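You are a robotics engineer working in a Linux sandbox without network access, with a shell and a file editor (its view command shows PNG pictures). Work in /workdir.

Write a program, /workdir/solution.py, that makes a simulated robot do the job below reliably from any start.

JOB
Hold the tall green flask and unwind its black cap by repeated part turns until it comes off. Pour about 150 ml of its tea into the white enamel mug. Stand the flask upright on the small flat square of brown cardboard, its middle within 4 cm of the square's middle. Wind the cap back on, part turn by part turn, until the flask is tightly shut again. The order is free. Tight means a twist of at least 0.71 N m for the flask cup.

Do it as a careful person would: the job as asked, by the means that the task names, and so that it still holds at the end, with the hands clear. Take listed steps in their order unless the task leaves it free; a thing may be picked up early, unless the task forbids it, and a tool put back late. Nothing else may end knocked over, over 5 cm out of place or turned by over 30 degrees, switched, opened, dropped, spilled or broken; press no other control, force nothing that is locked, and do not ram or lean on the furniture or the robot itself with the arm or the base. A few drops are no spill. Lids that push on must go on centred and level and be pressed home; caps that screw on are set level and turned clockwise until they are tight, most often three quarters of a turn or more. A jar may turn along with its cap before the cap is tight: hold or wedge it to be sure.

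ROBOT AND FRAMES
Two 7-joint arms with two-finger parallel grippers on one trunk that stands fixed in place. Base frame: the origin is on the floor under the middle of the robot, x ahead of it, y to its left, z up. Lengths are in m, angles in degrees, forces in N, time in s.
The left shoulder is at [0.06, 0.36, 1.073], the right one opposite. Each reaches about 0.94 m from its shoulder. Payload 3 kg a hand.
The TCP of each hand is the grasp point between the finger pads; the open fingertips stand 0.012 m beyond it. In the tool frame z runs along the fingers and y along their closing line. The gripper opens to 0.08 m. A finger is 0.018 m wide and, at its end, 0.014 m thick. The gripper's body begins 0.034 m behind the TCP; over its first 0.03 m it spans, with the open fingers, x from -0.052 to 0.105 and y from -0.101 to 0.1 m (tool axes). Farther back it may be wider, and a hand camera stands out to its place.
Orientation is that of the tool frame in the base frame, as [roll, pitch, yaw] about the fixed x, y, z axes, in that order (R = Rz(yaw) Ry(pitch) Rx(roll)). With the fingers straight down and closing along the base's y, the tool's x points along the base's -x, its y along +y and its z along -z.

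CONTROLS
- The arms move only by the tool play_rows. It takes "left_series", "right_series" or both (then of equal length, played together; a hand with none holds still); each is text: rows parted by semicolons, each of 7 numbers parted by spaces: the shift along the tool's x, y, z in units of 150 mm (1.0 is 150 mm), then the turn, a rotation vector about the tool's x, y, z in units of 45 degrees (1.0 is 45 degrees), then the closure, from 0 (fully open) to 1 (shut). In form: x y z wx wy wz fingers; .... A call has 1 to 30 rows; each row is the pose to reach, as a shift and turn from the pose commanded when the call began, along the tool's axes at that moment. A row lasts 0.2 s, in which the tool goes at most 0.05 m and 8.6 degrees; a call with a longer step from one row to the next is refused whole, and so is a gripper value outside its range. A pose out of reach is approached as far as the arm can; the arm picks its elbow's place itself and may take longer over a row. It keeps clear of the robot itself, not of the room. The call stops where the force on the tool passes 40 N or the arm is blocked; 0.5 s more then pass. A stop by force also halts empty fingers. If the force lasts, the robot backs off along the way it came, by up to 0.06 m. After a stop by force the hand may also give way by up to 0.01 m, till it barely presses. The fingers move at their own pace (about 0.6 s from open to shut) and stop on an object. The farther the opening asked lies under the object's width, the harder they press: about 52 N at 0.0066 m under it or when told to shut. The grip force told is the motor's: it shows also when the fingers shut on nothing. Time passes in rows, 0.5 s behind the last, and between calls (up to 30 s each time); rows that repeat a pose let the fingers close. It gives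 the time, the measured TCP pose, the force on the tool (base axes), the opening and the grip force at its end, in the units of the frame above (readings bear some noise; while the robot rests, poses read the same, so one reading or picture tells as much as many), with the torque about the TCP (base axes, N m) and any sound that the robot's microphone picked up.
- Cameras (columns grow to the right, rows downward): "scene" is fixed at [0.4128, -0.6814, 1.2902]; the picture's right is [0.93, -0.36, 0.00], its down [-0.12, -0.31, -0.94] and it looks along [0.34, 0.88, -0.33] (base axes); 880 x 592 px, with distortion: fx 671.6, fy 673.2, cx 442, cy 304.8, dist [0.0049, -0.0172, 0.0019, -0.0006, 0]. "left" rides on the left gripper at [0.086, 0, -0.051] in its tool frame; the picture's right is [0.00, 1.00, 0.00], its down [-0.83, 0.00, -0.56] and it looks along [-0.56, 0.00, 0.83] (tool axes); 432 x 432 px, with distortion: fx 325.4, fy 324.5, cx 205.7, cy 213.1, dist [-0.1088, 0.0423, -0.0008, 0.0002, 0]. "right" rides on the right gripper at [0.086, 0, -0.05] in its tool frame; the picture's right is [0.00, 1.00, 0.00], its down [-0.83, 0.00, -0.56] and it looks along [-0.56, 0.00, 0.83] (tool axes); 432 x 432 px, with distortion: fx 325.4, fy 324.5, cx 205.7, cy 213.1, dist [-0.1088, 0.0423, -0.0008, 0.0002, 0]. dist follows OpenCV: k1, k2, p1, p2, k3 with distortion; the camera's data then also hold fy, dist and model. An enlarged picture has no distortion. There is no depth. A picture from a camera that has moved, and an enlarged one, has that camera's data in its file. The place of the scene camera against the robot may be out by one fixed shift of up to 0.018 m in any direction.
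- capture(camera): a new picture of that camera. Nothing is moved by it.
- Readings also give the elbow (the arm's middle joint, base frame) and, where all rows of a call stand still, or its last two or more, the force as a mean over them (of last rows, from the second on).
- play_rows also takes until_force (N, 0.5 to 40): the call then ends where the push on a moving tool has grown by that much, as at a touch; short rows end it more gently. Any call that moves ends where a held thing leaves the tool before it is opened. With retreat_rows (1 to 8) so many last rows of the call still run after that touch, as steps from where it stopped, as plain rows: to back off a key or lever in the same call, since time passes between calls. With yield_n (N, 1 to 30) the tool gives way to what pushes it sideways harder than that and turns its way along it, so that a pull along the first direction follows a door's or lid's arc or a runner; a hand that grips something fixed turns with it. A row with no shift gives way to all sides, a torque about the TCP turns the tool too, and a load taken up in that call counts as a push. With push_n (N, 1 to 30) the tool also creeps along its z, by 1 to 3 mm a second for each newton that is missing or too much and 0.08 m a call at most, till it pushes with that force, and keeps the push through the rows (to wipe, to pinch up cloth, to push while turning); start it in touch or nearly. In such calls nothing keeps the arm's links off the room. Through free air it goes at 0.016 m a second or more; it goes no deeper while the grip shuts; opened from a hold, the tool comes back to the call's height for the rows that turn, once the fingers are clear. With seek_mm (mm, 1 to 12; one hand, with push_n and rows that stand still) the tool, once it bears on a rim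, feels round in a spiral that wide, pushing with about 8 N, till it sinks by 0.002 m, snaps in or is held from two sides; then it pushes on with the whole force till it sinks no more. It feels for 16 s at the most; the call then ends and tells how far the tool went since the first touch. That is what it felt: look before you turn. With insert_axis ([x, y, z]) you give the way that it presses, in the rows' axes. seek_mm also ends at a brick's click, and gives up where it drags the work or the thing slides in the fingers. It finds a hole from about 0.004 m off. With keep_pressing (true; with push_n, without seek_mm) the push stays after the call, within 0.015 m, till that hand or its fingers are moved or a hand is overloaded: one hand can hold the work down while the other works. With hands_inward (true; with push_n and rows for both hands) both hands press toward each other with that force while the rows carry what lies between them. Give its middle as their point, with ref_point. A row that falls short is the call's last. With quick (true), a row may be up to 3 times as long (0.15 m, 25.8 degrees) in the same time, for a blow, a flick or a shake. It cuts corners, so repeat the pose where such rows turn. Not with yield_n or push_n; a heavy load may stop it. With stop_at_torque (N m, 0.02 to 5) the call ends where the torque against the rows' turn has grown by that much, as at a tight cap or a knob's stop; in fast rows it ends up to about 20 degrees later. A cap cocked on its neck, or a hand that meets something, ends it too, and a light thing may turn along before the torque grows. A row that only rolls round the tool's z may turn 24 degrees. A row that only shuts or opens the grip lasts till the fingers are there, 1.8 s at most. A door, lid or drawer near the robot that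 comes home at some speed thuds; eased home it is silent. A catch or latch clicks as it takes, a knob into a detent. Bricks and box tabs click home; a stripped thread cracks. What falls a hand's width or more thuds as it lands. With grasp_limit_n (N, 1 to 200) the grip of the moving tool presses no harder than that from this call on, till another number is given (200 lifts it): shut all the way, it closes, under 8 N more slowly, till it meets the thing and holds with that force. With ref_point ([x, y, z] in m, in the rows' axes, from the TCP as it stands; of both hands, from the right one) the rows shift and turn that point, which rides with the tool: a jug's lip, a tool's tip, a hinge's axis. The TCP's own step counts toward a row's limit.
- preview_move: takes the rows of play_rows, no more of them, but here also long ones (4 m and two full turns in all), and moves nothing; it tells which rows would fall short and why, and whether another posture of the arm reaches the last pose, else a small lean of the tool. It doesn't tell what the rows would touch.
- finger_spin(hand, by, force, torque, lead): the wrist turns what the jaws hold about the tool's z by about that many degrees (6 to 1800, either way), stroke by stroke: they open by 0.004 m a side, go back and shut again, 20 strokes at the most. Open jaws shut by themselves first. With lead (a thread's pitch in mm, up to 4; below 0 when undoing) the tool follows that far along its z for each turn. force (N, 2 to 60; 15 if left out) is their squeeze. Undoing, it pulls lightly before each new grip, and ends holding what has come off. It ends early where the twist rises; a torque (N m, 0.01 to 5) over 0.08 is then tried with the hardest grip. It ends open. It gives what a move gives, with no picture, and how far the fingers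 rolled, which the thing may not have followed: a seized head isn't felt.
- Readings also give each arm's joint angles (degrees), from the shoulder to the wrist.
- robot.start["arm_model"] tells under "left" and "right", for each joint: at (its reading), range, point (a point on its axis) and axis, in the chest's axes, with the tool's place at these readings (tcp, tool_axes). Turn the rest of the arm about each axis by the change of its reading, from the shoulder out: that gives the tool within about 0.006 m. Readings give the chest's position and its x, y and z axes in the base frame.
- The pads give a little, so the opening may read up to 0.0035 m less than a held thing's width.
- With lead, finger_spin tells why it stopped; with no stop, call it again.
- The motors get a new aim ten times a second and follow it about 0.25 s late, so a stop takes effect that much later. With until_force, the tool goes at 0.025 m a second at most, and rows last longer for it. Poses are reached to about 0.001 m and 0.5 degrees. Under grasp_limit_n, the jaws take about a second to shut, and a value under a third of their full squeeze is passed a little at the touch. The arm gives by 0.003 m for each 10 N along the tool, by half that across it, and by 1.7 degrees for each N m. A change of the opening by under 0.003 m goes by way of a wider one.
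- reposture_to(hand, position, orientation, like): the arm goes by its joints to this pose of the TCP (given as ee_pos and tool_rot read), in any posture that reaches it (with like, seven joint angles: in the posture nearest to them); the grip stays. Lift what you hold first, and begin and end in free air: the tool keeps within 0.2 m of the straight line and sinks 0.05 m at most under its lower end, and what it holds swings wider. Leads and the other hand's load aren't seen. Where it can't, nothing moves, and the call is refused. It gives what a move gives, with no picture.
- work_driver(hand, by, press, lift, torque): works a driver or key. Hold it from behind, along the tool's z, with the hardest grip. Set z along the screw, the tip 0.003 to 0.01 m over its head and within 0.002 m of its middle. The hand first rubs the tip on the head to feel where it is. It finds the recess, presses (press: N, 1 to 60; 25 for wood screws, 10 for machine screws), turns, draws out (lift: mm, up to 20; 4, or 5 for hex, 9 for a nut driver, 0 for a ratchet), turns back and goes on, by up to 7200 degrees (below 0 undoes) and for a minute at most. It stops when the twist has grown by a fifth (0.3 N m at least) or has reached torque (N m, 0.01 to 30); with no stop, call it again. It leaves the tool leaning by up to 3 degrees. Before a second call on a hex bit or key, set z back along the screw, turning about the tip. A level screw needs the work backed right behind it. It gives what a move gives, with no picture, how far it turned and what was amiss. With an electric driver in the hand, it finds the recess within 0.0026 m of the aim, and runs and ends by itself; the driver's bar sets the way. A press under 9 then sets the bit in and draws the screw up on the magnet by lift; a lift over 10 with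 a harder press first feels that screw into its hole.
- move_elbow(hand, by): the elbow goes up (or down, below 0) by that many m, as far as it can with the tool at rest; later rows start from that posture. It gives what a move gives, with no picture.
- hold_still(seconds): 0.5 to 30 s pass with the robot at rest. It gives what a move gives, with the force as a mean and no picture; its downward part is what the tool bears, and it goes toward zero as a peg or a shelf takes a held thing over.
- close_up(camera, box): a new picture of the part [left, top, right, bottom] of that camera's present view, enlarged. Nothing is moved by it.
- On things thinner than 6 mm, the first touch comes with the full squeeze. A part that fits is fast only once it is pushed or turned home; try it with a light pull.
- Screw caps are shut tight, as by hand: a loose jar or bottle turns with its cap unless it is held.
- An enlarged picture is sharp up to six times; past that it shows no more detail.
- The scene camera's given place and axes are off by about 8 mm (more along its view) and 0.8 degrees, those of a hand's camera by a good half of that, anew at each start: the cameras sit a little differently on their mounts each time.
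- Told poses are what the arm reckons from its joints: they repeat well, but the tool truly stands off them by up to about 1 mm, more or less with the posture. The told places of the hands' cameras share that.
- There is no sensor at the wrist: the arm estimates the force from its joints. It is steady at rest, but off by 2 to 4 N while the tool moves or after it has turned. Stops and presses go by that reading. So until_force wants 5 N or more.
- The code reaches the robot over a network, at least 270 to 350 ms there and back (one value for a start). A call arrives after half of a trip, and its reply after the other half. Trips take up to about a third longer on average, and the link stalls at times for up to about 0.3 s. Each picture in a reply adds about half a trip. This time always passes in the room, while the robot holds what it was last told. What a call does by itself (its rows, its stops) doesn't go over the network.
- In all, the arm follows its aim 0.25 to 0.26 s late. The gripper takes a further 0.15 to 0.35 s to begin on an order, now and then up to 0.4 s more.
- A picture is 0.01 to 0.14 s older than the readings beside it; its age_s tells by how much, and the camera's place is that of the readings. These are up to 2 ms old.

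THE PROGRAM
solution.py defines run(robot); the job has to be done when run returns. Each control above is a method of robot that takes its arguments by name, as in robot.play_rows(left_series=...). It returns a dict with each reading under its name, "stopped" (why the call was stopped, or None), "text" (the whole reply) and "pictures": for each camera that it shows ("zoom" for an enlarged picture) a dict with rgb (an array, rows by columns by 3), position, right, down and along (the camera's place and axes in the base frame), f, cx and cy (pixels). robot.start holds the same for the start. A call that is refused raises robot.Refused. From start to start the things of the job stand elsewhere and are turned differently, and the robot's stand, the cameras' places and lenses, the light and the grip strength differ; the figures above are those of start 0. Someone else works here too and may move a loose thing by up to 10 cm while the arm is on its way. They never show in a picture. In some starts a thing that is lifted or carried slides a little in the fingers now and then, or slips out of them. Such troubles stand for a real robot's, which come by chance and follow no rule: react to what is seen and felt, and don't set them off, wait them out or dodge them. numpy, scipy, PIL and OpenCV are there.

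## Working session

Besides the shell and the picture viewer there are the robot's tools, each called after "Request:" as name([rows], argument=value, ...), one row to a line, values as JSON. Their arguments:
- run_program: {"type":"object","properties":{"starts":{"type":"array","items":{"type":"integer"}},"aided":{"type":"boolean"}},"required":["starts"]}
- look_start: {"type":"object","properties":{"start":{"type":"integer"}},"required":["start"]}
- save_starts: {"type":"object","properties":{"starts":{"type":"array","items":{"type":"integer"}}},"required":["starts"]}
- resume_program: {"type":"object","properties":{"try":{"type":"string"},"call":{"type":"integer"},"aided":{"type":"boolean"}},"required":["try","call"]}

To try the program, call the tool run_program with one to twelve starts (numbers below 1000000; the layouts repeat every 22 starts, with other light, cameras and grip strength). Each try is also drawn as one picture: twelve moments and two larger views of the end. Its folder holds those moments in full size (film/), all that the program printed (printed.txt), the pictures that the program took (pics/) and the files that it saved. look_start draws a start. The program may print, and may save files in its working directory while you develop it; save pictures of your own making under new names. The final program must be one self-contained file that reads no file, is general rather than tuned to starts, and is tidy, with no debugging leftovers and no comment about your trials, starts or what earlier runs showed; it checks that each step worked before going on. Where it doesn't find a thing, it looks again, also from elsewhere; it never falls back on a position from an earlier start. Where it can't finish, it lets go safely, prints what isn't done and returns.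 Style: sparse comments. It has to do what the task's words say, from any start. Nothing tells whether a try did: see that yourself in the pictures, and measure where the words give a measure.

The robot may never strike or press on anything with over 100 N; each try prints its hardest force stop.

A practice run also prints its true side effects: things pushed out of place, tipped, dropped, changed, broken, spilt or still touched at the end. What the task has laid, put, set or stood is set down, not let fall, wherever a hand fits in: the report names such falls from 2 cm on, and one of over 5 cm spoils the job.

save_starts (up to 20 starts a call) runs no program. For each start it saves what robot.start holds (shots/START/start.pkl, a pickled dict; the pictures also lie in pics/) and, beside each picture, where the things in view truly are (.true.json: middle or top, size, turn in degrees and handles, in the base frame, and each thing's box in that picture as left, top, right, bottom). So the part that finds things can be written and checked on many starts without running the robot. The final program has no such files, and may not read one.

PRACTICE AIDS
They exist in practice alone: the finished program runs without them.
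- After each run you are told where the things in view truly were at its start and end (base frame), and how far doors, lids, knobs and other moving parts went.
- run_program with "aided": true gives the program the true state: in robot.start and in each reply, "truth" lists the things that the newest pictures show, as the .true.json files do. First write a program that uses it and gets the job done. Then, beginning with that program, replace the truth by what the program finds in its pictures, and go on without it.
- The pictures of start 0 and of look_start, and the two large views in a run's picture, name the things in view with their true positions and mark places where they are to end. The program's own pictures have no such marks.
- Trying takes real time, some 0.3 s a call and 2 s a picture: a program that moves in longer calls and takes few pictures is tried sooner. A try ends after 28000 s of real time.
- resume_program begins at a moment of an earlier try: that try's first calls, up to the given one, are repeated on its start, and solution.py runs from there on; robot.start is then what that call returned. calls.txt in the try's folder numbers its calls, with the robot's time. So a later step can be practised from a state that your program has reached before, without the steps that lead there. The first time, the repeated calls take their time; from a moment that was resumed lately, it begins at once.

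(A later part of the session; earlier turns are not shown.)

View /workdir/pics/a.png

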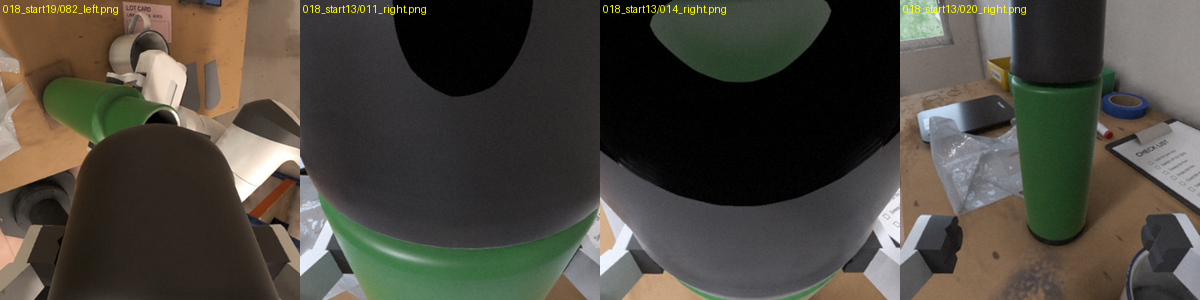

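```bash
cd /workdir && ls dev runs && cat dev/mk.sh && wc -l dev/*.py && cat dev/arms.py
```

```text
dev:
arms.py
base.py
br.sh
cal.pkl
devlog.py
e1.py
e2.py
e3.py
e4.py
e5.py
e6.py
expl.py
job.py
kin.py
ld.py
mk.sh
mont.py
old_heldcap.py
pr.sh
sl.py
sm.sh
t10.py
t11.py
t2.py
t3.py
t4.py
t5.py
t6.py
t7.py
t8.py
t9.py
t_det.py
t_feat.py
t_fing.py
v0.py
vision.py
x1.py
x2.py

runs:
003_start1
004_start1
005_start1
006_start1
007_start1
008_start1
009_start1
010_start1
011_start0
011_start11
011_start17
012_start0
012_start11
012_start17
013_start0
014_start0
015_start0
015_start17
015_start9
016_start11
016_start17
016_start4
016_start6
017_start1
017_start16
017_start20
018_start10
018_start12
018_start13
018_start14
018_start15
018_start18
018_start19
018_start2
018_start3
018_start5
018_start7
018_start8
cd /workdir/dev; cat vision.py arms.py job.py devlog.py $@ > ../solution.py; python3 -m py_compile ../solution.py
  122 dev/arms.py
  119 dev/base.py
   48 dev/devlog.py
   20 dev/e1.py
   20 dev/e2.py
   25 dev/e3.py
   19 dev/e4.py
   37 dev/e5.py
   14 dev/e6.py
   18 dev/expl.py
  383 dev/job.py
   44 dev/kin.py
   25 dev/ld.py
   13 dev/mont.py
   20 dev/old_heldcap.py
   16 dev/sl.py
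   10 dev/t10.py
   23 dev/t11.py
   13 dev/t2.py
    7 dev/t3.py
   20 dev/t4.py
   17 dev/t5.py
   31 dev/t6.py
   16 dev/t7.py
   21 dev/t8.py
    7 dev/t9.py
   14 dev/t_det.py
   13 dev/t_feat.py
   48 dev/t_fing.py
   75 dev/v0.py
  344 dev/vision.py
    8 dev/x1.py
   14 dev/x2.py
 1624 total


# ---------------------------------------------------------------- arms

SHOULDERS = {"left": np.array([0.06, 0.36, 1.073]), "right": np.array([0.06, -0.36, 1.073])}
HAND_CAMERA = np.array([0.086, 0.0, -0.051])
SIDE_POSTURE = [3, 10, -3, 130, 115, 65, 25]
MOST_STRETCH = 0.695
FOOT_IN_HAND = np.array([-0.147, 0.0, 0.006])
CAP_GRIP = 0.238
CAP_CLEAR = 0.085
CARRY = 0.018
SWING = 40
LEAD = 0.004
TEA_ML = 150


class Setback(Exception):
    """A step did not work out; it may be begun again."""


def stretch(hand, tcp, axes):
    """Distance from the shoulder to the wrist for this pose."""
    wrist = (tcp - SHOULDERS[hand]) @ axes - [0, 0, 0.207]
    return np.hypot(norm(wrist[:2]) - 0.088, wrist[2])


def side_axes(foot):
    """Axes of the right hand on an upright flask at this place: x up, z toward the flask."""
    reach = foot - SHOULDERS["right"]
    along = level(bearing(reach) + np.interp(norm(reach[:2]), [0.39, 0.52, 0.85, 0.92], [62, 36, 33, 24]))
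    return np.c_[UP, np.cross(along, UP), along]


class Arm:
    """One arm; `readings` holds the robot's latest reply and is shared by both."""

    def __init__(self, robot, name, readings):
        self.robot, self.name, self.readings = robot, name, readings
        self.closure = 0
        picture = robot.start["pictures"][name]
        mount, share = calibrate_mount(picture, self.tcp, self.axes)
        self.mount = mount if share > 0.6 else np.zeros(6)
        self.first_view, self.first_pose = View(picture, self.mount), (self.tcp, self.axes)

    def reading(self, key):
        return np.array(self.readings[f"{self.name}_{key}"], float)

    @property
    def tcp(self):
        return self.reading("ee_pos")

    @property
    def axes(self):
        return Rotation.from_euler("xyz", self.reading("tool_rot"), degrees=True).as_matrix()

    @property
    def stopped(self):
        return self.readings["stopped"]

    @property
    def holding(self):
        return self.closure == 1 and 0.062 < self.reading("finger_gap") < 0.078

    def play(self, rows, **options):
        """Rows of shift (m), turn (degrees) and closure, in the tool's axes."""
        scaled = np.array(rows, float) / [0.15, 0.15, 0.15, 45, 45, 45, 1]
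        series = ";".join(" ".join(f"{v:.5f}" for v in row) for row in scaled)
        self.readings.update(self.robot.play_rows(**{f"{self.name}_series": series}, **options))
        self.closure = rows[-1][6]

    def grip(self, closure, **options):
        self.play([[0, 0, 0, 0, 0, 0, closure]], **options)

    def follow(self, poses, step=0.035, **options):
        """Go through the poses in straight lines; tells whether the last one was reached."""
        path = [(self.tcp, self.axes)]
        for tcp, axes in poses:
            start, start_axes = path[-1]
            spin = Rotation.from_matrix(start_axes.T @ axes).as_rotvec(degrees=True)
            count = int(max(norm(tcp - start) / step, norm(spin) / 7.5)) + 1
            path += [(start + t * (tcp - start), start_axes @ turn(spin, t))
                     for t in np.arange(1, count + 1) / count]
        for first in range(1, len(path), 30):
            part = path[first:first + 30]
            self.play([[*(tcp - self.tcp) @ self.axes,
                        *Rotation.from_matrix(self.axes.T @ axes).as_rotvec(degrees=True), self.closure]
                       for tcp, axes in part], **options)
            if self.stopped or not self.is_at(*part[-1]):
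                return False
        return True

    def is_at(self, tcp, axes):
        return norm(tcp - self.tcp) < 0.005 and Rotation.from_matrix(self.axes.T @ axes).magnitude() < 0.04

    def move(self, *poses, **options):
        if not self.follow(poses, **options):
            raise Setback(f"the {self.name} arm stopped short ({self.stopped or 'out of reach'})")

    def reposture(self, tcp, axes, like):
        angles = Rotation.from_matrix(axes).as_euler("xyz", degrees=True)
        self.readings.update(self.robot.reposture_to(hand=self.name, position=tcp.tolist(),
                                                     orientation=angles.tolist(), like=like))

    def view(self):
        return View(self.robot.capture(camera=self.name)["pictures"][self.name], self.mount)

    def close_up(self, point, half):
        first, (tcp, axes) = self.first_view, self.first_pose
        point = tcp + axes @ ((point - self.tcp) @ self.axes)
        size = min(half * first.focal[0] / norm(point - first.eye), 200)
        middle = np.clip(first.project(point), size, first.size - size)
        box = [int(v) for v in (*middle - size, *middle + size)]
        return View(self.robot.close_up(camera=self.name, box=box)["pictures"]["zoom"], self.mount)


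def rolls(start, end, step, closure, lead=0.0, shift=0.0):
    """Rows that roll about the tool's z, following a thread of this lead."""
    angles = np.linspace(start, end, int(np.ceil(abs(end - start) / step)) + 1)[1:]
    return [[0, 0, shift + lead * (a - start) / 360, 0, 0, a, closure] for a in angles]
```

```bash
cd /workdir && cat dev/job.py
```

```text
# ---------------------------------------------------------------- the job

class Job:
    def __init__(self, robot):
        self.robot = robot
        readings = dict(robot.start)
        self.left, self.right = Arm(robot, "left", readings), Arm(robot, "right", readings)
        self.flask = self.rim = self.card = self.station = None
        self.capped = True
        self.poured, self.pour_angle, self.tipped = 0.0, 66.0, 0.0

    # Finding things

    def survey(self):
        views = [self.left.first_view, self.right.first_view]
        scene = View(self.robot.start["pictures"]["scene"])
        others = [(self.right, -0.05, -35), (self.left, -0.08, -35), (self.left, 0.1, 0), (self.right, 0.08, 20)]
        while True:
            self.flask = spot_flask(views[-3:] + [scene], (0.65, -0.15), 0.7, 0.01)
            if self.flask is not None:
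                self.rim = spot_mug(views, self.flask, 0.33)
                self.card = spot_card(views, self.flask, 0.4)
                if self.rim is not None and self.card is not None:
                    return
            if not others:
                raise Setback("the flask, the mug or the cardboard is not to be seen")
            arm, shift, angle = others.pop(0)
            arm.follow([(arm.first_pose[0] + [0, shift, 0], turn(UP, angle) @ arm.first_pose[1])])
            views.append(arm.view())

    def refresh(self, view):
        """Take note if this view shows the mug or the cardboard at a new place."""
        rim, card = spot_mug([view], self.rim, 0.13), spot_card([view], self.card, 0.22, 0.6)
        note('refresh', rim, DEBUG['mug'], card, DEBUG['card'])
        if rim is not None and apart(rim, self.rim) > 0.012:
            self.rim = rim
        if card is not None and apart(card, self.card) > 0.015:
            self.card = card

    def watch(self, target, side):
        """Point the left camera down at the target, past the cap, from about this side."""
        choices = []
        for off in range(-20, 100, 5):
            for steep in (52, 46):
                sight = -np.cos(np.radians(steep)) * level(side + off) - np.sin(np.radians(steep)) * UP
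                eye = target + sight * (BENCH_Z + 0.41 - target[2]) / sight[2]
                across = level(side + off - 90)
                axes = np.c_[across, np.cross(sight, across), sight] @ turn([0, 1, 0], 13)
                tcp = eye - axes @ HAND_CAMERA
                excess = max(stretch("left", tcp, axes) - 0.68, 0)
                choices.append((abs(off) + 2 * (52 - steep) + 5000 * excess, tcp, axes))
        self.swing_left(*min(choices, key=lambda c: c[0])[1:])

    def swing_left(self, tcp, axes):
        """Move the left hand in free air, turning the way its wrist has room for."""
        if self.left.is_at(tcp, axes):
            return
        now, then = ((bearing(a[:, 0]) + 90) % 360 for a in (self.left.axes, axes))
        halfway = (self.left.tcp + tcp) / 2, turn(UP, (then - now) / 2) @ self.left.axes
        self.left.move(*[halfway] * int(abs(then - now) > 150), (tcp, axes), step=0.045)

    # The flask

    def grasp_flask(self):
        """Close in on the flask from the side, looking anew at each stage, and grip it."""
        right = self.right
        axis, stages = UP, [(0.2, 0.16), (0.13, 0.04), (0.06, 0.0)]

        def behind(distance, above=0.0):
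            axes = turn(np.cross(UP, axis), 57.3) @ side_axes(self.flask)
            return self.flask + axes @ (np.array([above, 0, -distance]) - FOOT_IN_HAND), axes

        stage = 0 if right.axes[2, 2] < -0.5 else 1
        if stage == 0:
            right.reposture(*behind(*stages[0]), SIDE_POSTURE)
        for _ in range(10):
            view = right.view()
            found = fit_flask(view, self.flask)
            if found is None:
                rough = spot_flask([view], self.flask, 0.14, 0.005)
                found = None if rough is None else fit_flask(view, rough)
            note('flask', stage, found, DEBUG['flask'])
            self.refresh(view)
            if found is None:
                if stage == 0:
                    raise Setback("the flask is not where it was")
                stage -= 1
            else:
                shift = apart(found[0], self.flask)
                self.flask, axis = found if stage else (found[0] + 0.13 * found[1] * [1, 1, 0], UP)
                if stage == 2 and shift < 0.012:
                    break
                stage = 2 if stage and shift < 0.03 else 1
            tcp, axes = behind(*stages[stage])
            back = max((right.tcp - tcp) @ axes[:, 2], 0) * right.axes[:, 2]
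            right.move((right.tcp - back, right.axes), (tcp, axes))
        else:
            raise Setback("the flask does not stay in place")
        right.move(behind(0.05), behind(0.0), step=0.012)
        right.grip(1)
        if not right.holding:
            raise Setback("the fingers missed the flask")
        self.foot_in_hand, self.grip_seen = FOOT_IN_HAND, False
        self.flask_is_firm()

    def flask_is_firm(self):
        """Measure where the flask sits in the hand; tells whether that is still a good grip."""
        right = self.right
        if not right.holding:
            return False
        shoulder = fit_held_flask(right.view(), right.tcp, right.axes, self.capped)
        note('held', *DEBUG['held'])
        if shoulder is None:
            return not self.grip_seen
        self.foot_in_hand, self.grip_seen = shoulder - [SHOULDER_HEIGHT, 0, 0], True
        return norm(self.foot_in_hand - FOOT_IN_HAND) < 0.009

    def secure_flask(self):
        if not self.flask_is_firm():
            self.release_flask()
            self.grasp_flask()

    def release_flask(self):
        right = self.right
        if right.holding:
            self.tip(0)
            self.flask = np.r_[self.foot[:2], BENCH_Z]
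            self.set_down(self.flask)
        if right.closure:
            right.grip(0)
            right.move((right.tcp - 0.085 * right.axes[:, 2], right.axes), step=0.012)

    @property
    def foot(self):
        return self.right.tcp + self.right.axes @ self.foot_in_hand

    def hand_pose(self, foot, axes):
        return foot - axes @ self.foot_in_hand, axes

    def move_flask(self, *places, **options):
        self.right.move(*[self.hand_pose(*place) for place in places], **options)

    def carry(self, goal):
        """Carry the flask upright, just over the bench and round the mug."""
        start = self.foot
        first = bearing(start - self.rim)
        sweep = (bearing(goal - self.rim) - first + 180) % 360 - 180
        arc = self.rim + 0.125 * level(first + np.linspace(0, sweep, int(abs(sweep) / 35) + 2)[1:-1])
        feet = [np.r_[point[:2], BENCH_Z + CARRY] for point in (start, *arc, goal)]
        for leg in zip(feet, feet[1:]):
            self.move_flask(*[(foot, side_axes(foot)) for foot in leg], step=0.02)
            if not self.flask_is_firm():
                raise Setback("the flask slid in the fingers")

    def set_down(self, goal):
        right = self.right
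        upright = side_axes(goal)
        if right.axes[2, 0] < 0.9995:
            self.move_flask((self.foot + 0.002 * UP, upright))
        for _ in range(3):
            right.follow([self.hand_pose(goal - 0.007 * UP, upright)], step=0.002, until_force=8)
            if not right.stopped or self.foot[2] < goal[2] + 0.005:
                break

    def present_flask(self):
        """Rest the flask on the bench, leaning as far as the left hand needs to reach its top."""
        if apart(self.foot, self.station) > 0.012:
            self.carry(self.station)
        self.set_down(np.r_[self.foot[:2], self.station[2]])
        note('rest', self.station[2] - self.foot[2])
        foot, upright = self.foot, side_axes(self.station)
        hinge = level(bearing(SHOULDERS["left"] - foot) + 90)
        for lean in range(0, 25, 2):
            place = foot + 0.0007 * lean * UP, turn(hinge, lean) @ upright
            if stretch("left", *self.cap_pose(CAP_CLEAR, 0, *place)) < MOST_STRETCH:
                break
        note('lean', lean)
        if lean:
            self.move_flask(place)
        if not self.flask_is_firm():
            raise Setback("the flask slid in the fingers")
        return self.foot, self.right.axes

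    # The cap

    @staticmethod
    def cap_pose(above, roll, foot, frame):
        """The left hand on the flask's axis, its camera turned away from the right hand."""
        axes = np.c_[frame[:, 2], frame[:, 1], -frame[:, 0]] @ turn(UP, roll)
        return foot + (CAP_GRIP + above) * frame[:, 0], axes

    def swing_back(self, tcp, axes, closure=1):
        """Let go of the cap, roll back to this pose and grip it again."""
        left = self.left
        roll = Rotation.from_matrix(left.axes.T @ axes).as_rotvec(degrees=True)[2]
        sink = (tcp - left.tcp) @ left.axes[:, 2]
        left.play([[0, 0, 0, 0, 0, 0, 0], [0, 0, sink, 0, 0, 0, 0], *rolls(0, roll, 21, 0, shift=sink),
                   [0, 0, sink, 0, 0, roll, closure]], grasp_limit_n=200)

    def twist(self):
        """The torque between the two hands about the flask's axis."""
        return (self.left.reading("ft_torque") - self.right.reading("ft_torque")) @ self.right.axes[:, 0] / 2

    def uncap(self):
        left = self.left
        self.secure_flask()
        own, card = (apart(spot, SHOULDERS["left"]) for spot in (self.flask, self.card))
        clear = apart(self.flask, self.card) > 0.1
        self.station = self.flask if clear and card > max(own, 0.78) else self.card
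        place = self.present_flask()
        self.swing_left(*self.cap_pose(CAP_CLEAR, SWING, *place))
        left.move(self.cap_pose(0.045, SWING, *place))
        left.move(self.cap_pose(0, SWING, *place), until_force=10)
        left.grip(1, grasp_limit_n=200)
        if not left.holding:
            raise Setback("the fingers missed the cap")
        left.play(rolls(0, -12, 3, 1) + rolls(-12, -2 * SWING, 18, 1, LEAD))
        for _ in range(12):
            seat = left.tcp
            left.play([[0, 0, -0.005, 0, 0, 0, 1]] * 2)
            note('pull', (seat - left.tcp) @ left.axes[:, 2])
            if (seat - left.tcp) @ left.axes[:, 2] > 0.0033:
                break
            left.play([[0, 0, 0.005, 0, 0, 0, 1], [0, 0, 0.005, 0, 0, 0, 0]]
                      + rolls(0, 2 * SWING, 20, 0, shift=0.005) + [[0, 0, 0.005, 0, 0, 2 * SWING, 1]]
                      + rolls(2 * SWING, 0, 20, 1, LEAD, shift=0.005))
        else:
            raise Setback("the cap does not come off")
        self.capped = False
        right = self.right
        tcp, axes = (left.tcp - right.tcp) @ right.axes, right.axes.T @ left.axes
        left.move((seat + (CAP_CLEAR - LEAD) * right.axes[:, 0], left.axes), until_force=15)
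        self.flask_is_firm()
        self.seat = tcp - self.foot_in_hand - [0.0045, 0, 0], axes
        note('seat', self.seat[0])
        if not left.holding:
            raise Setback("the cap slipped out")

    def recap(self):
        left = self.left
        self.secure_flask()
        foot, frame = self.present_flask()
        seat, axes, axis = foot + frame @ self.seat[0], frame @ self.seat[1], frame[:, 0]
        lift = (CAP_CLEAR - LEAD) * axis
        for _ in range(2):
            left.move((seat + lift, axes))
        left.follow([(seat - 0.003 * axis, axes)], step=0.004, until_force=8)
        note('seated', (left.tcp - seat) @ axis)
        if (left.tcp - seat) @ axis > 0.03:
            left.play([[0, 0, 0, 0, 0, 0, 1]] * 5, push_n=6, seek_mm=6)
            left.follow([(left.tcp - ((left.tcp - seat) @ axis + 0.003) * axis, axes)], step=0.004, until_force=8)
            if (left.tcp - seat) @ axis > 0.03:
                left.move((seat + lift, axes))
                raise Setback("the cap does not go over the neck")
        self.capped = True
        left.grip(0)
        seat, axes = self.cap_pose(0.002, -SWING, self.foot, self.right.axes)
        left.move((seat, axes))
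        left.grip(1)
        for _ in range(10):
            left.play(rolls(0, 2 * SWING, 14, 1), push_n=5, stop_at_torque=0.4, grasp_limit_n=18)
            if left.stopped:
                break
            self.swing_back(seat, axes)
        else:
            raise Setback("the cap's thread does not take")
        self.swing_back(seat - 0.002 * axis, axes, 0)
        left.play([[0, 0, 0, 0, 0, 3, 0]] * 4)
        slack = self.twist()
        left.grip(1)
        for _ in range(30):
            left.play([[0, 0, 0, 0, 0, 2, 1]] * 3)
            twist = self.twist() - slack
            note('tw', round(twist, 2))
            if twist > 1.15:
                break
        left.grip(0)
        left.move((seat + lift, left.axes))
        if twist < 0.95:
            raise Setback("the cap is not tight")

    # Pouring

    def pour_place(self, angle):
        """The flask tipped by this angle: as low as it clears the mug and the bench."""
        pivot = self.rim
        for _ in range(4):
            upright = side_axes(pivot)
            pivot = self.rim * [1, 1, 0] - 0.115 * upright[:, 1]
        frame = upright @ turn(UP, angle)
        underside = [(x, BODY_RADIUS, 0) for x in np.linspace(0, 0.197, 20)]
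        underside += [(x, NECK_RADIUS, 0) for x in np.linspace(0.2, FLASK_HEIGHT, 7)]
        hand = [(x, y, z) for x in (-0.022, 0, 0.022) for y, z in ((0.066, 0), (0.07, -0.034), (0.103, -0.034))]
        foot = pivot - 0.15 * frame[:, 0]
        hull = foot + np.vstack([underside, hand - self.foot_in_hand]) @ frame.T
        floor = BENCH_Z + np.interp(apart(hull, self.rim), [0.052, 0.075], [RIM_HEIGHT + 0.016, CARRY])
        return foot + (floor - hull[:, 2]).max() * UP, frame

    def tip(self, angle):
        if angle or self.tipped:
            angles = np.linspace(self.tipped, angle, int(abs(angle - self.tipped) / 7) + 2)[1:]
            self.tipped = angle
            self.move_flask(*map(self.pour_place, angles))

    def find_mug(self):
        for _ in range(4):
            self.watch(self.rim - 0.02 * UP, bearing(self.pour_place(0)[1][:, 2]) + 25)
            view = self.left.close_up(self.rim, 0.08)
            rim = spot_mug([view], self.rim, 0.03)
            rim = None if rim is None else fit_rim(view, rim, 0.002)
            note('mug', rim, DEBUG['mug'])
            if rim is not None:
                self.rim = rim
                return
            rim = spot_mug([self.left.view()], self.rim, 0.15)
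            if rim is not None:
                self.rim = rim
        raise Setback("the mug is not to be seen")

    def gauge(self):
        view = self.left.close_up(self.rim - 0.01 * UP, 0.065)
        rim = fit_rim(view, self.rim)
        if rim is None or apart(rim, self.rim) > 0.004:
            raise Setback("the mug is not where it was")
        volume = tea_volume(view, rim)
        note('tea', round(self.tipped, 1), volume and round(volume), DEBUG['tea'][1])
        if volume is None:
            raise Setback("the tea's level is not to be seen")
        gain, self.poured = max(volume - self.poured, 0), volume
        return gain

    def pour(self):
        self.secure_flask()
        self.find_mug()
        self.carry(self.pour_place(0)[0])
        self.gauge()
        try:
            self.tip(self.pour_angle)
            if not self.flask_is_firm():
                raise Setback("the flask slid in the fingers")
            gain = self.gauge()
            while self.tipped < 100 and self.poured + 0.4 * gain < TEA_ML - 9:
                wanted = np.clip(0.4 * (TEA_ML - self.poured), 8, 30)
                self.pour_angle = self.tipped
                self.tip(self.tipped + np.clip((wanted - 0.7 * gain) / 15, -1, 1.2 if self.poured else 2))
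                gain = self.gauge()
        finally:
            self.tip(0)
        self.gauge()
        print(f"The mug holds about {self.poured:.0f} ml.")
        if self.poured < TEA_ML - 12:
            raise Setback("too little tea is in the mug")

    # Putting the flask away

    def stand(self):
        right = self.right
        self.watch(self.card, bearing(side_axes(self.card)[:, 2]) + 40)
        self.refresh(self.left.view())
        self.secure_flask()
        if apart(self.foot, self.card) > 0.012:
            self.carry(self.card)
        self.release_flask()
        right.move((right.tcp - 0.06 * right.axes[:, 2] + 0.04 * UP, right.axes))
        views = [right.view(), self.left.view()]
        note('end', fit_flask(views[0], self.card), spot_card(views, self.card, 0.2, 0.1), DEBUG['card'])


def run(robot):
    job = Job(robot)
    for step in (job.survey, job.uncap, job.pour, job.recap, job.stand):
        note('STEP', step.__name__, job.flask, job.rim, job.card)
        for _ in range(4):
            try:
                step()
                break
            except Setback as setback:
                print('SETBACK', setback)
                if job.left.closure and not job.left.holding:
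                    job.left.grip(0); job.left.view(); robot.capture(camera='scene')
                    return
        else:
            return
```

```bash
cd /workdir && cat dev/vision.py; cat dev/devlog.py; cat dev/x2.py
```

```text
"""Uncap the flask, pour a measure of tea, cap it again and stand it on the cardboard.

The right hand holds the flask from the side. The left hand works the cap from above,
and its camera watches the level in the mug.
"""
import cv2
import numpy as np
from scipy import ndimage
from scipy.optimize import least_squares
from scipy.spatial.transform import Rotation

BENCH_Z = 0.800
BODY_RADIUS = 0.038
SHOULDER_HEIGHT, NECK_RADIUS, FLASK_HEIGHT = 0.193, 0.0275, 0.253
CAP_RADIUS, CAP_HEIGHT, CAP_TOP = 0.037, 0.066, 0.265
RIM_RADIUS, RIM_TUBE, RIM_HEIGHT = 0.043, 0.0014, 0.079
MUG_BORE, MUG_DEPTH = 0.0395, 0.0755
CARD_SIZE, CARD_THICKNESS = (0.100, 0.075), 0.004

CELL = 0.002
UP = np.array([0.0, 0.0, 1.0])


def norm(v):
    return np.linalg.norm(v, axis=-1)


def unit(v):
    return v / norm(v)[..., None]


def level(degrees):
    """The horizontal unit vector of a bearing."""
    a = np.radians(degrees)
    return np.stack([np.cos(a), np.sin(a), 0 * a], axis=-1)


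def bearing(v):
    return np.degrees(np.arctan2(v[1], v[0]))


def apart(a, b):
    return norm(np.asarray(a)[..., :2] - np.asarray(b)[..., :2])


def turn(axis, degrees):
    return Rotation.from_rotvec(np.asarray(axis, float) * degrees, degrees=True).as_matrix()


# ---------------------------------------------------------------- pictures

class View:
    """A picture and its camera, corrected by `mount` (shift, then turn, in camera axes)."""

    def __init__(self, picture, mount=np.zeros(6)):
        axes = np.array([picture["right"], picture["down"], picture["along"]], float)
        self.eye = np.array(picture["position"], float) + mount[:3] @ axes
        self.axes = turn(mount[3:], 1).T @ axes
        self.focal = np.array([picture["f"], picture.get("fy") or picture["f"]])
        self.centre = np.array([picture["cx"], picture["cy"]])
        self.dist = np.zeros(5) if picture.get("dist") is None else picture["dist"]
        self.size = np.array(picture["rgb"].shape[1::-1])
        self.rgb = cv2.GaussianBlur(picture["rgb"].astype(np.float32), (0, 0), 0.7)
        self.log = np.log(self.rgb + 8)
        self.light = self.log.mean(axis=2)
        self.navy = 0.5 * self.log[..., 2] - 1.5 * self.log[..., 0]
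        self.green = self.log[..., 1] - np.maximum(self.log[..., 0], self.log[..., 2])

    def project(self, points):
        local = (np.asarray(points) - self.eye) @ self.axes.T
        depth = np.maximum(local[..., 2], 1e-3)
        x, y = (np.clip(local[..., i] / depth, -1.5, 1.5) for i in (0, 1))
        k1, k2, p1, p2, k3 = self.dist
        r2 = x * x + y * y
        gain = 1 + r2 * (k1 + r2 * (k2 + r2 * k3))
        bent = np.stack([x * gain + 2 * p1 * x * y + p2 * (r2 + 2 * x * x),
                         y * gain + 2 * p2 * x * y + p1 * (r2 + 2 * y * y)], axis=-1)
        return bent * self.focal + self.centre

    def shows(self, pixels):
        return ((pixels >= 1) & (pixels <= self.size - 2)).all(axis=-1)


def sample(image, pixels):
    if image.ndim == 3:
        return np.stack([sample(image[..., c], pixels) for c in range(3)], axis=-1)
    where = np.moveaxis(pixels[..., ::-1], -1, 0)
    return ndimage.map_coordinates(image, where, order=1, mode="nearest")


def grid(middle, half, z, cell=CELL):
    steps = np.arange(-round(half / cell), round(half / cell) + 1) * cell
    x, y = np.meshgrid(middle[0] + steps, middle[1] + steps, indexing="ij")
    return np.stack([x, y, np.full_like(x, z)], axis=-1)


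def peak(points, score):
    at = np.unravel_index(score.argmax(), score.shape)
    return points[at].copy(), score[at]


def mean_under(image, mask):
    kernel = (mask / mask.sum()).astype(np.float32)
    return cv2.filter2D(image.astype(np.float32), -1, kernel, borderType=cv2.BORDER_CONSTANT)


def fit_outline(view, image, outline, start, spread, reaches, least_drop):
    """Fit outline(values) -> (points, outward directions) to where the image falls off.

    Returns the values and the share of the visible outline that lies on such an edge.
    """
    values = start = np.array(start, float)
    spread = np.broadcast_to(spread, start.shape).astype(float)
    for reach in reaches:
        points, outward = outline(values)
        pixels = view.project(points)
        normals = unit(view.project(points + 1e-4 * outward) - pixels + 1e-12)
        steps = np.arange(-reach - 2, reach + 2.1, 0.25)
        profile = sample(image, pixels[:, None] + steps[:, None] * normals[:, None])
        drop = profile[:, :-16] - profile[:, 16:]
        best = (drop + profile[:, 4:-12] - profile[:, 12:-4]).argmax(axis=1)
        edges = pixels + steps[8 + best, None] * normals
        visible = view.shows(pixels)
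        good = visible & view.shows(edges) & (drop[np.arange(len(best)), best] > least_drop)
        if good.sum() < 8:
            return values, 0.0

        def misses(v):
            return ((view.project(outline(v)[0]) - edges) * normals).sum(axis=1)[good]

        values = least_squares(lambda v: np.r_[misses(v), (v - start) / spread], values,
                               loss="cauchy", f_scale=max(0.8, reach / 5), x_scale=spread,
                               max_nfev=25).x
    return values, (np.abs(misses(values)) < 2).sum() / max(visible.sum(), len(visible) / 2)


def calibrate_mount(picture, tcp, axes):
    """How a hand camera sits on its mount, from the outline of the open finger pads."""
    view = View(picture)
    points, outward = [], []
    for s in (-1, 1):
        corners = np.array([[8.75, 41.5 * s, 9.9], [8.75, 49.8 * s, 9.9], [8.75, 49.8 * s, -4.55],
                            [-10.4, 49.65 * s, -4.55], [-10.4, 41 * s, -4.55]]) / 1000
        for a, b, n in zip(corners, corners[1:], ([0, 0, 1], [0, s, 0.8], [-0.8, s, 0], [-1, 0, 0])):
            points += list(np.linspace(a, b, 10)[2:-2])
            outward += [n] * 6
    local = (np.array(points) @ axes.T + tcp - view.eye) @ view.axes.T
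    outward = unit(np.array(outward, float)) @ axes.T

    def outline(mount):
        return view.eye + (local - mount[:3]) @ turn(mount[3:], 1) @ view.axes, outward

    steps = np.arange(-0.012, 0.0121, 0.001)
    shifts = np.stack(np.meshgrid(steps, steps, 1.5 * steps), axis=-1).reshape(-1, 3)
    shifted = view.eye + (local[::2] - shifts[:, None]) @ view.axes
    outside, inside = (sample(view.light, view.project(shifted + d * outward[::2]))
                       for d in (0.001, -0.001))
    shift, _ = peak(shifts, np.clip(outside - inside, -0.4, 0.4).mean(axis=1))
    return fit_outline(view, -view.light, outline, np.r_[shift, 0, 0, 0],
                       [0.02, 0.02, 0.02, 0.25, 0.25, 1.0], (4, 2), 0.15)


def silhouette(view, foot, axis, heights, radii):
    """Both side lines of a round thing as the camera sees them: points, outward directions."""
    toward = view.eye - foot
    toward = toward - (toward @ axis)[..., None] * axis
    distance = norm(toward)[..., None, None]
    toward = unit(toward)[..., None, :]
    heights, radii = (np.tile(v, 2)[:, None] for v in np.broadcast_arrays(heights, radii))
    side = np.repeat([1, -1], len(heights) // 2)[:, None]
    cos = np.minimum(radii / distance, 0.99)
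    outward = cos * toward + side * np.sqrt(1 - cos ** 2) * np.cross(axis, toward)
    return foot[..., None, :] + heights * axis + radii * outward, outward


def ring(view, middle, axis, radius, ways):
    """Points of a circle in these directions from its middle, and outward directions as seen."""
    points = middle + radius * ways
    across = unit(np.cross(np.cross(axis, ways), points - view.eye))
    return points, across * np.sign((across * ways).sum(axis=1, keepdims=True))


def joined(*outlines):
    return [np.vstack(part) for part in zip(*outlines)]


def contrast(view, image, points, outward):
    outside, inside = (sample(image, view.project(points + d * outward)) for d in (0.0015, -0.0015))
    return np.clip(inside - outside, -0.4, 0.4).mean()


def spot_flask(views, middle, half, cell):
    """The foot of the upright flask to about a cell, or None."""
    feet = grid(middle, half, BENCH_Z, cell)
    heights = np.linspace(0.03, 0.18, 6)
    total = 0
    for view in views:
        green = np.clip((view.green - 0.1) / 0.15, 0, 1)
        points, outward = silhouette(view, feet, UP, heights, BODY_RADIUS)
        inside, outside = (view.project(points + d * outward) for d in (-0.012, 0.012))
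        cap = view.project(feet + (CAP_TOP + 0.03) * UP)
        score = view.shows(inside) * (1.3 * sample(green, inside) - 0.3 - sample(green, outside))
        total = total + score.mean(axis=-1) - 0.5 * view.shows(cap) * sample(green, cap)
    foot, score = peak(feet, ndimage.gaussian_filter(total, 0.005 / cell))
    return foot if score > 0.45 else None


def fit_flask(view, foot):
    """The foot and the axis of the standing flask from its two side lines, or None."""
    def place(v):
        axis = unit(np.r_[v[2:], 1])
        return np.r_[v[:2] - 0.13 * axis[:2], foot[2]], axis

    def outline(v):
        return silhouette(view, *place(v), np.linspace(0.04, 0.18, 24), BODY_RADIUS)

    reach = round(0.014 * view.focal[0] / norm(foot + 0.12 * UP - view.eye))
    values, share = fit_outline(view, view.green, outline, [*foot[:2], 0, 0], 0.03, (reach, 8, 3), 0.08)
    DEBUG['flask'] = np.degrees(values[2:]).round(1), share
    if norm(values[2:]) < 0.04 or share < 0.9:
        values, share = fit_outline(view, view.green, outline, [*values[:2], 0, 0],
                                    [0.03, 0.03, 1e-5, 1e-5], (5, 3), 0.08)
    return place(values) if share > 0.6 else None


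def fit_held_flask(view, tcp, axes, capped):
    """The middle of the held flask's shoulder in the tool frame, or None."""
    axis = axes[:, 0]
    ways = level(np.arange(-45, 46, 3) if capped else np.r_[-100:-55:3, 58:101:3]) @ -axes[:, ::-1].T

    def outline(v):
        middle = tcp + axes @ v
        body = silhouette(view, middle, axis, np.linspace(-0.018, -0.009, 4), BODY_RADIUS)
        if capped:
            points, outward = ring(view, middle + 0.0075 * axis, axis, CAP_RADIUS, ways)
            return joined(body, (points, -outward))
        return joined(body, ring(view, middle, axis, BODY_RADIUS - 0.0005, ways),
                      silhouette(view, middle, axis, np.linspace(0.02, 0.04, 8), NECK_RADIUS))

    image = np.minimum(cv2.GaussianBlur(view.green, (0, 0), 1.2), 0.3)
    start = max(((x, y, z) for x in np.arange(0.012, 0.054, 0.002) for y in (-0.0015, 0, 0.0015)
                 for z in np.arange(-0.002, 0.018, 0.002)), key=lambda v: contrast(view, image, *outline(v)))
    middle, share = fit_outline(view, image, outline, start, 0.01, (12, 8, 5), 0.04)
    DEBUG['held'] = (middle * 1000).round(1), round(float(share), 2), round(float(contrast(view, image, *outline(middle))), 2)
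    return middle if share > 0.4 else None


def spot_mug(views, middle, half):
    """The middle of the mug's rim, a thin dark ring with white inside, or None."""
    margin = 26
    points = grid(middle, half + margin * CELL, BENCH_Z + RIM_HEIGHT)
    inner = np.s_[margin:-margin, margin:-margin]

    def around(image, radius):
        shifts = [np.c_[np.eye(2), -radius / CELL * way[1::-1]] for way in level(np.arange(0, 360, 15))]
        return np.array([cv2.warpAffine(np.float32(image), s, image.shape)[inner] for s in shifts])

    found = []
    for view in views:
        pixels = view.project(points)
        navy, log = sample(view.navy, pixels), sample(view.log, pixels)
        white = view.shows(pixels) & (np.ptp(log, axis=-1) < 0.55)
        blue = mean_under(log[..., 2] - log[..., 0] > 0.35, norm(grid((0, 0), 0.05, 0)) < 0.05)
        beside = np.maximum(around(navy, RIM_RADIUS - 0.004), around(navy, RIM_RADIUS + 0.004))
        ridge = np.clip((around(navy, RIM_RADIUS) - beside) / 0.06, 0, 1)
        score = (ridge * around(white, RIM_RADIUS - 0.01)).mean(axis=0)
        found.append(peak(points[inner], score * np.clip(1.7 - 6 * blue[inner], 0, 1)))
    rim, score = max(found, key=lambda f: f[1])
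    DEBUG['mug'] = [round(float(f[1]), 2) for f in found]
    return rim if score > 0.5 else None


def fit_rim(view, rim, height_spread=1e-4):
    """The middle of the mug's rim, refined, or None. Its height follows only from its size."""
    ways = level(np.arange(0, 360, 6.0))

    def outline(middle):
        points, outward = ring(view, middle, UP, RIM_RADIUS, ways)
        return joined((points + RIM_TUBE * outward, outward), (points - RIM_TUBE * outward, -outward))

    reach = max(3, round(0.003 * view.focal[0] / norm(rim - view.eye)))
    middle, share = fit_outline(view, view.navy, outline, rim, [0.01, 0.01, height_spread], (reach, 3), 0.15)
    DEBUG['rim'] = share
    return middle if share > 0.3 else None


def tea_volume(view, rim):
    """Millilitres in the mug, from where the tea meets its far wall; None if that is hidden."""
    depths = np.arange(0.008, MUG_DEPTH + 0.009, 0.0005)
    ways = level(bearing(rim - view.eye) + np.arange(-75, 76, 3))
    wall = rim + MUG_BORE * ways - depths[:, None, None] * UP
    sight = view.eye - wall
    through = apart(wall + sight * depths[:, None, None] / sight[..., 2:], rim) < MUG_BORE - 0.001
    log = sample(view.log, view.project(wall))
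    clear = through & (log[..., 1] - log[..., 0] < 0.12)
    dark, red = log[..., 0] - 2 * log[..., 2], log[..., 0] - log[..., 2]
    if clear[:20].sum() < 100:
        return None
    tea = clear & (red - np.median(red[:20][clear[:20]]) > 0.2)
    above, below, deeper = np.s_[:-14], np.s_[4:-10], np.s_[14:]
    seen = clear[above] & clear[deeper]
    step = np.clip(dark[below] - dark[above], 0, 0.8) * tea[deeper] * seen
    score = ndimage.uniform_filter1d(step.sum(axis=1) / np.maximum(seen.sum(axis=1), 12), 3)
    depth, best = peak(depths[2:-12], score)
    DEBUG['tea'] = (round(float(depth), 4), round(float(best), 2), int(seen[score.argmax()].sum()), np.dstack([dark, red, clear]), log)
    if best < 0.1:
        return 0.0 if tea[-30:].sum() < 0.5 * clear[-30:].sum() else None
    return 1e6 * np.pi * MUG_BORE ** 2 * max(MUG_DEPTH - depth, 0.001)


def bench_maps(views, points):
    """How much each point of the bench top looks like bare wood, and like cardboard."""
    wood = card = np.zeros(points.shape[:2])
    for view in views:
        pixels = view.project(points)
        log = cv2.GaussianBlur(sample(view.log, pixels), (0, 0), 1.0)
        red, yellow = log[..., 0] - log[..., 1], log[..., 1] - log[..., 2]
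        warm = view.shows(pixels) & (red > 0.12) & (yellow > 0.15) & (yellow < 0.7)
        orange = warm & (yellow - red > -0.02)
        if orange.sum() < 500:
            continue
        tint = yellow - red - np.median((yellow - red)[orange])
        full = warm * np.clip(2.5 - abs(red - np.median(red[orange]) - 0.01) / 0.03, 0, 1)
        wood = np.maximum(wood, full * np.clip(3 - abs(tint) / 0.02, 0, 1))
        card = np.maximum(card, full * np.clip(3 - abs(tint + 0.105) / 0.02, 0, 1))
    return wood, card


def spot_card(views, middle, half, least=0.5):
    """The middle of the cardboard, or None. Parts that are hidden count neither way."""
    points = grid(middle, half, BENCH_Z + CARD_THICKNESS)
    wood, card = bench_maps(views, points)
    offsets = grid((0, 0), 0.08, 0)
    found = []
    for angle in range(0, 180, 10):
        beyond = (abs(offsets @ turn(UP, angle))[..., :2] - np.array(CARD_SIZE) / 2).max(axis=-1)
        border = (beyond > 0.004) & (beyond < 0.014)
        found.append(peak(points, mean_under(card - wood, beyond < 0) - mean_under(card, border)))
    middle, score = max(found, key=lambda f: f[1])
    DEBUG['card'] = score
    return middle if score > least else None


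DEBUG = {}


import time as _time, traceback as _tb
np.set_printoptions(precision=4, suppress=True, linewidth=220)
def note(*a):
    print('##', *[round(float(v), 4) if isinstance(v, (float, np.floating)) else v for v in a])
class Logged:
    def __init__(s, robot):
        s.robot, s.start, s.Refused, s.n, s.true, s.now = robot, robot.start, robot.Refused, 0, {}, dict(robot.start)
        s.truth(robot.start)
    def truth(s, r):
        for t in r.get('truth') or []:
            if 'yaw' not in t: continue
            v = (t['centre'], t['yaw'], t.get('tilt'))
            if s.true.get(t['name']) != v:
                s.true[t['name']] = v; extra = ''
                h = {'vacuum flask': 'right', 'flask cup': 'left'}.get(t['name'])
                if h and s.now[h + '_gripper_force'] > 3:
                    R = Rotation.from_euler('xyz', s.now[h + '_tool_rot'], degrees=True).as_matrix()
                    extra = 'inhand %s' % ((np.array(t['centre']) - s.now[h + '_ee_pos']) @ R * 1000).round(1)
                print('      TRUE', t['name'], *v, extra)
    def __getattr__(s, name):
        def call(**kw):
            s.n += 1
            try: r = getattr(s.robot, name)(**kw)
            except s.Refused as e:
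                print(s.n, name, 'REFUSED', e); raise
            s.now.update(r)
            hs = [h for h in ('left', 'right') if h + '_series' in kw or kw.get('hand') == h]
            o = {k: v for k, v in kw.items() if 'series' not in k and k not in ('position', 'orientation', 'like', 'hand')}
            line = '%d %s %s' % (s.n, name[:7], o or '')
            for h in hs:
                line += ' %s t%.1f %s %s F%s T%s gap %.4f %.0f q%s' % (h[0].upper(), r['time'], r[h + '_ee_pos'], r[h + '_tool_rot'], r[h + '_wrist_force'], r[h + '_ft_torque'], r[h + '_finger_gap'], r[h + '_gripper_force'], [round(v) for v in r[h + '_joint angles']])
            if hs == ['left'] and r['right_gripper_force'] > 3: line += ' | R F%s T%s %.4f' % (r['right_wrist_force'], r['right_ft_torque'], r['right_finger_gap'])
            print(line.replace(', ', ','))
            if r['stopped']: print('      STOPPED', r['stopped'])
            if hs:
                x = [l for l in r['text'].split('\n') if l and not l.startswith(('left_', 'right_', 'chest', 'time:', 'truth')) and 'joints allow a turn' not in l]
                if x: print('      TEXT', ' | '.join(x)[:500])
            s.truth(r)
            return r
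        return call
_run = run
def run(robot):
    import warnings; warnings.filterwarnings('ignore')
    try: _run(Logged(robot))
    except Exception: print(_tb.format_exc())
    print(' ' * 3000)


def _run(robot):
    job = Job(robot); job.survey(); job.uncap()
    left = job.left
    k = int(abs(robot.start['left_ee_pos'][0]) * 1e4 + abs(robot.start['left_ee_pos'][1]) * 1e4) % 5
    way = job.right.axes[:, 2] @ left.axes
    note('DROP ROW', k)
    left.play([[*(way * 0.018 * i), 0, 0, 0, int(i < k)] for i in range(0, k + 4)])
    job.right.readings.update(robot.hold_still(seconds=3))
    robot.capture(camera='scene')
    spot = job.station + 0.1 * job.right.axes[:, 2]
    job.watch(spot, 140); left.view()
    job.watch(spot, 90); left.view()
```

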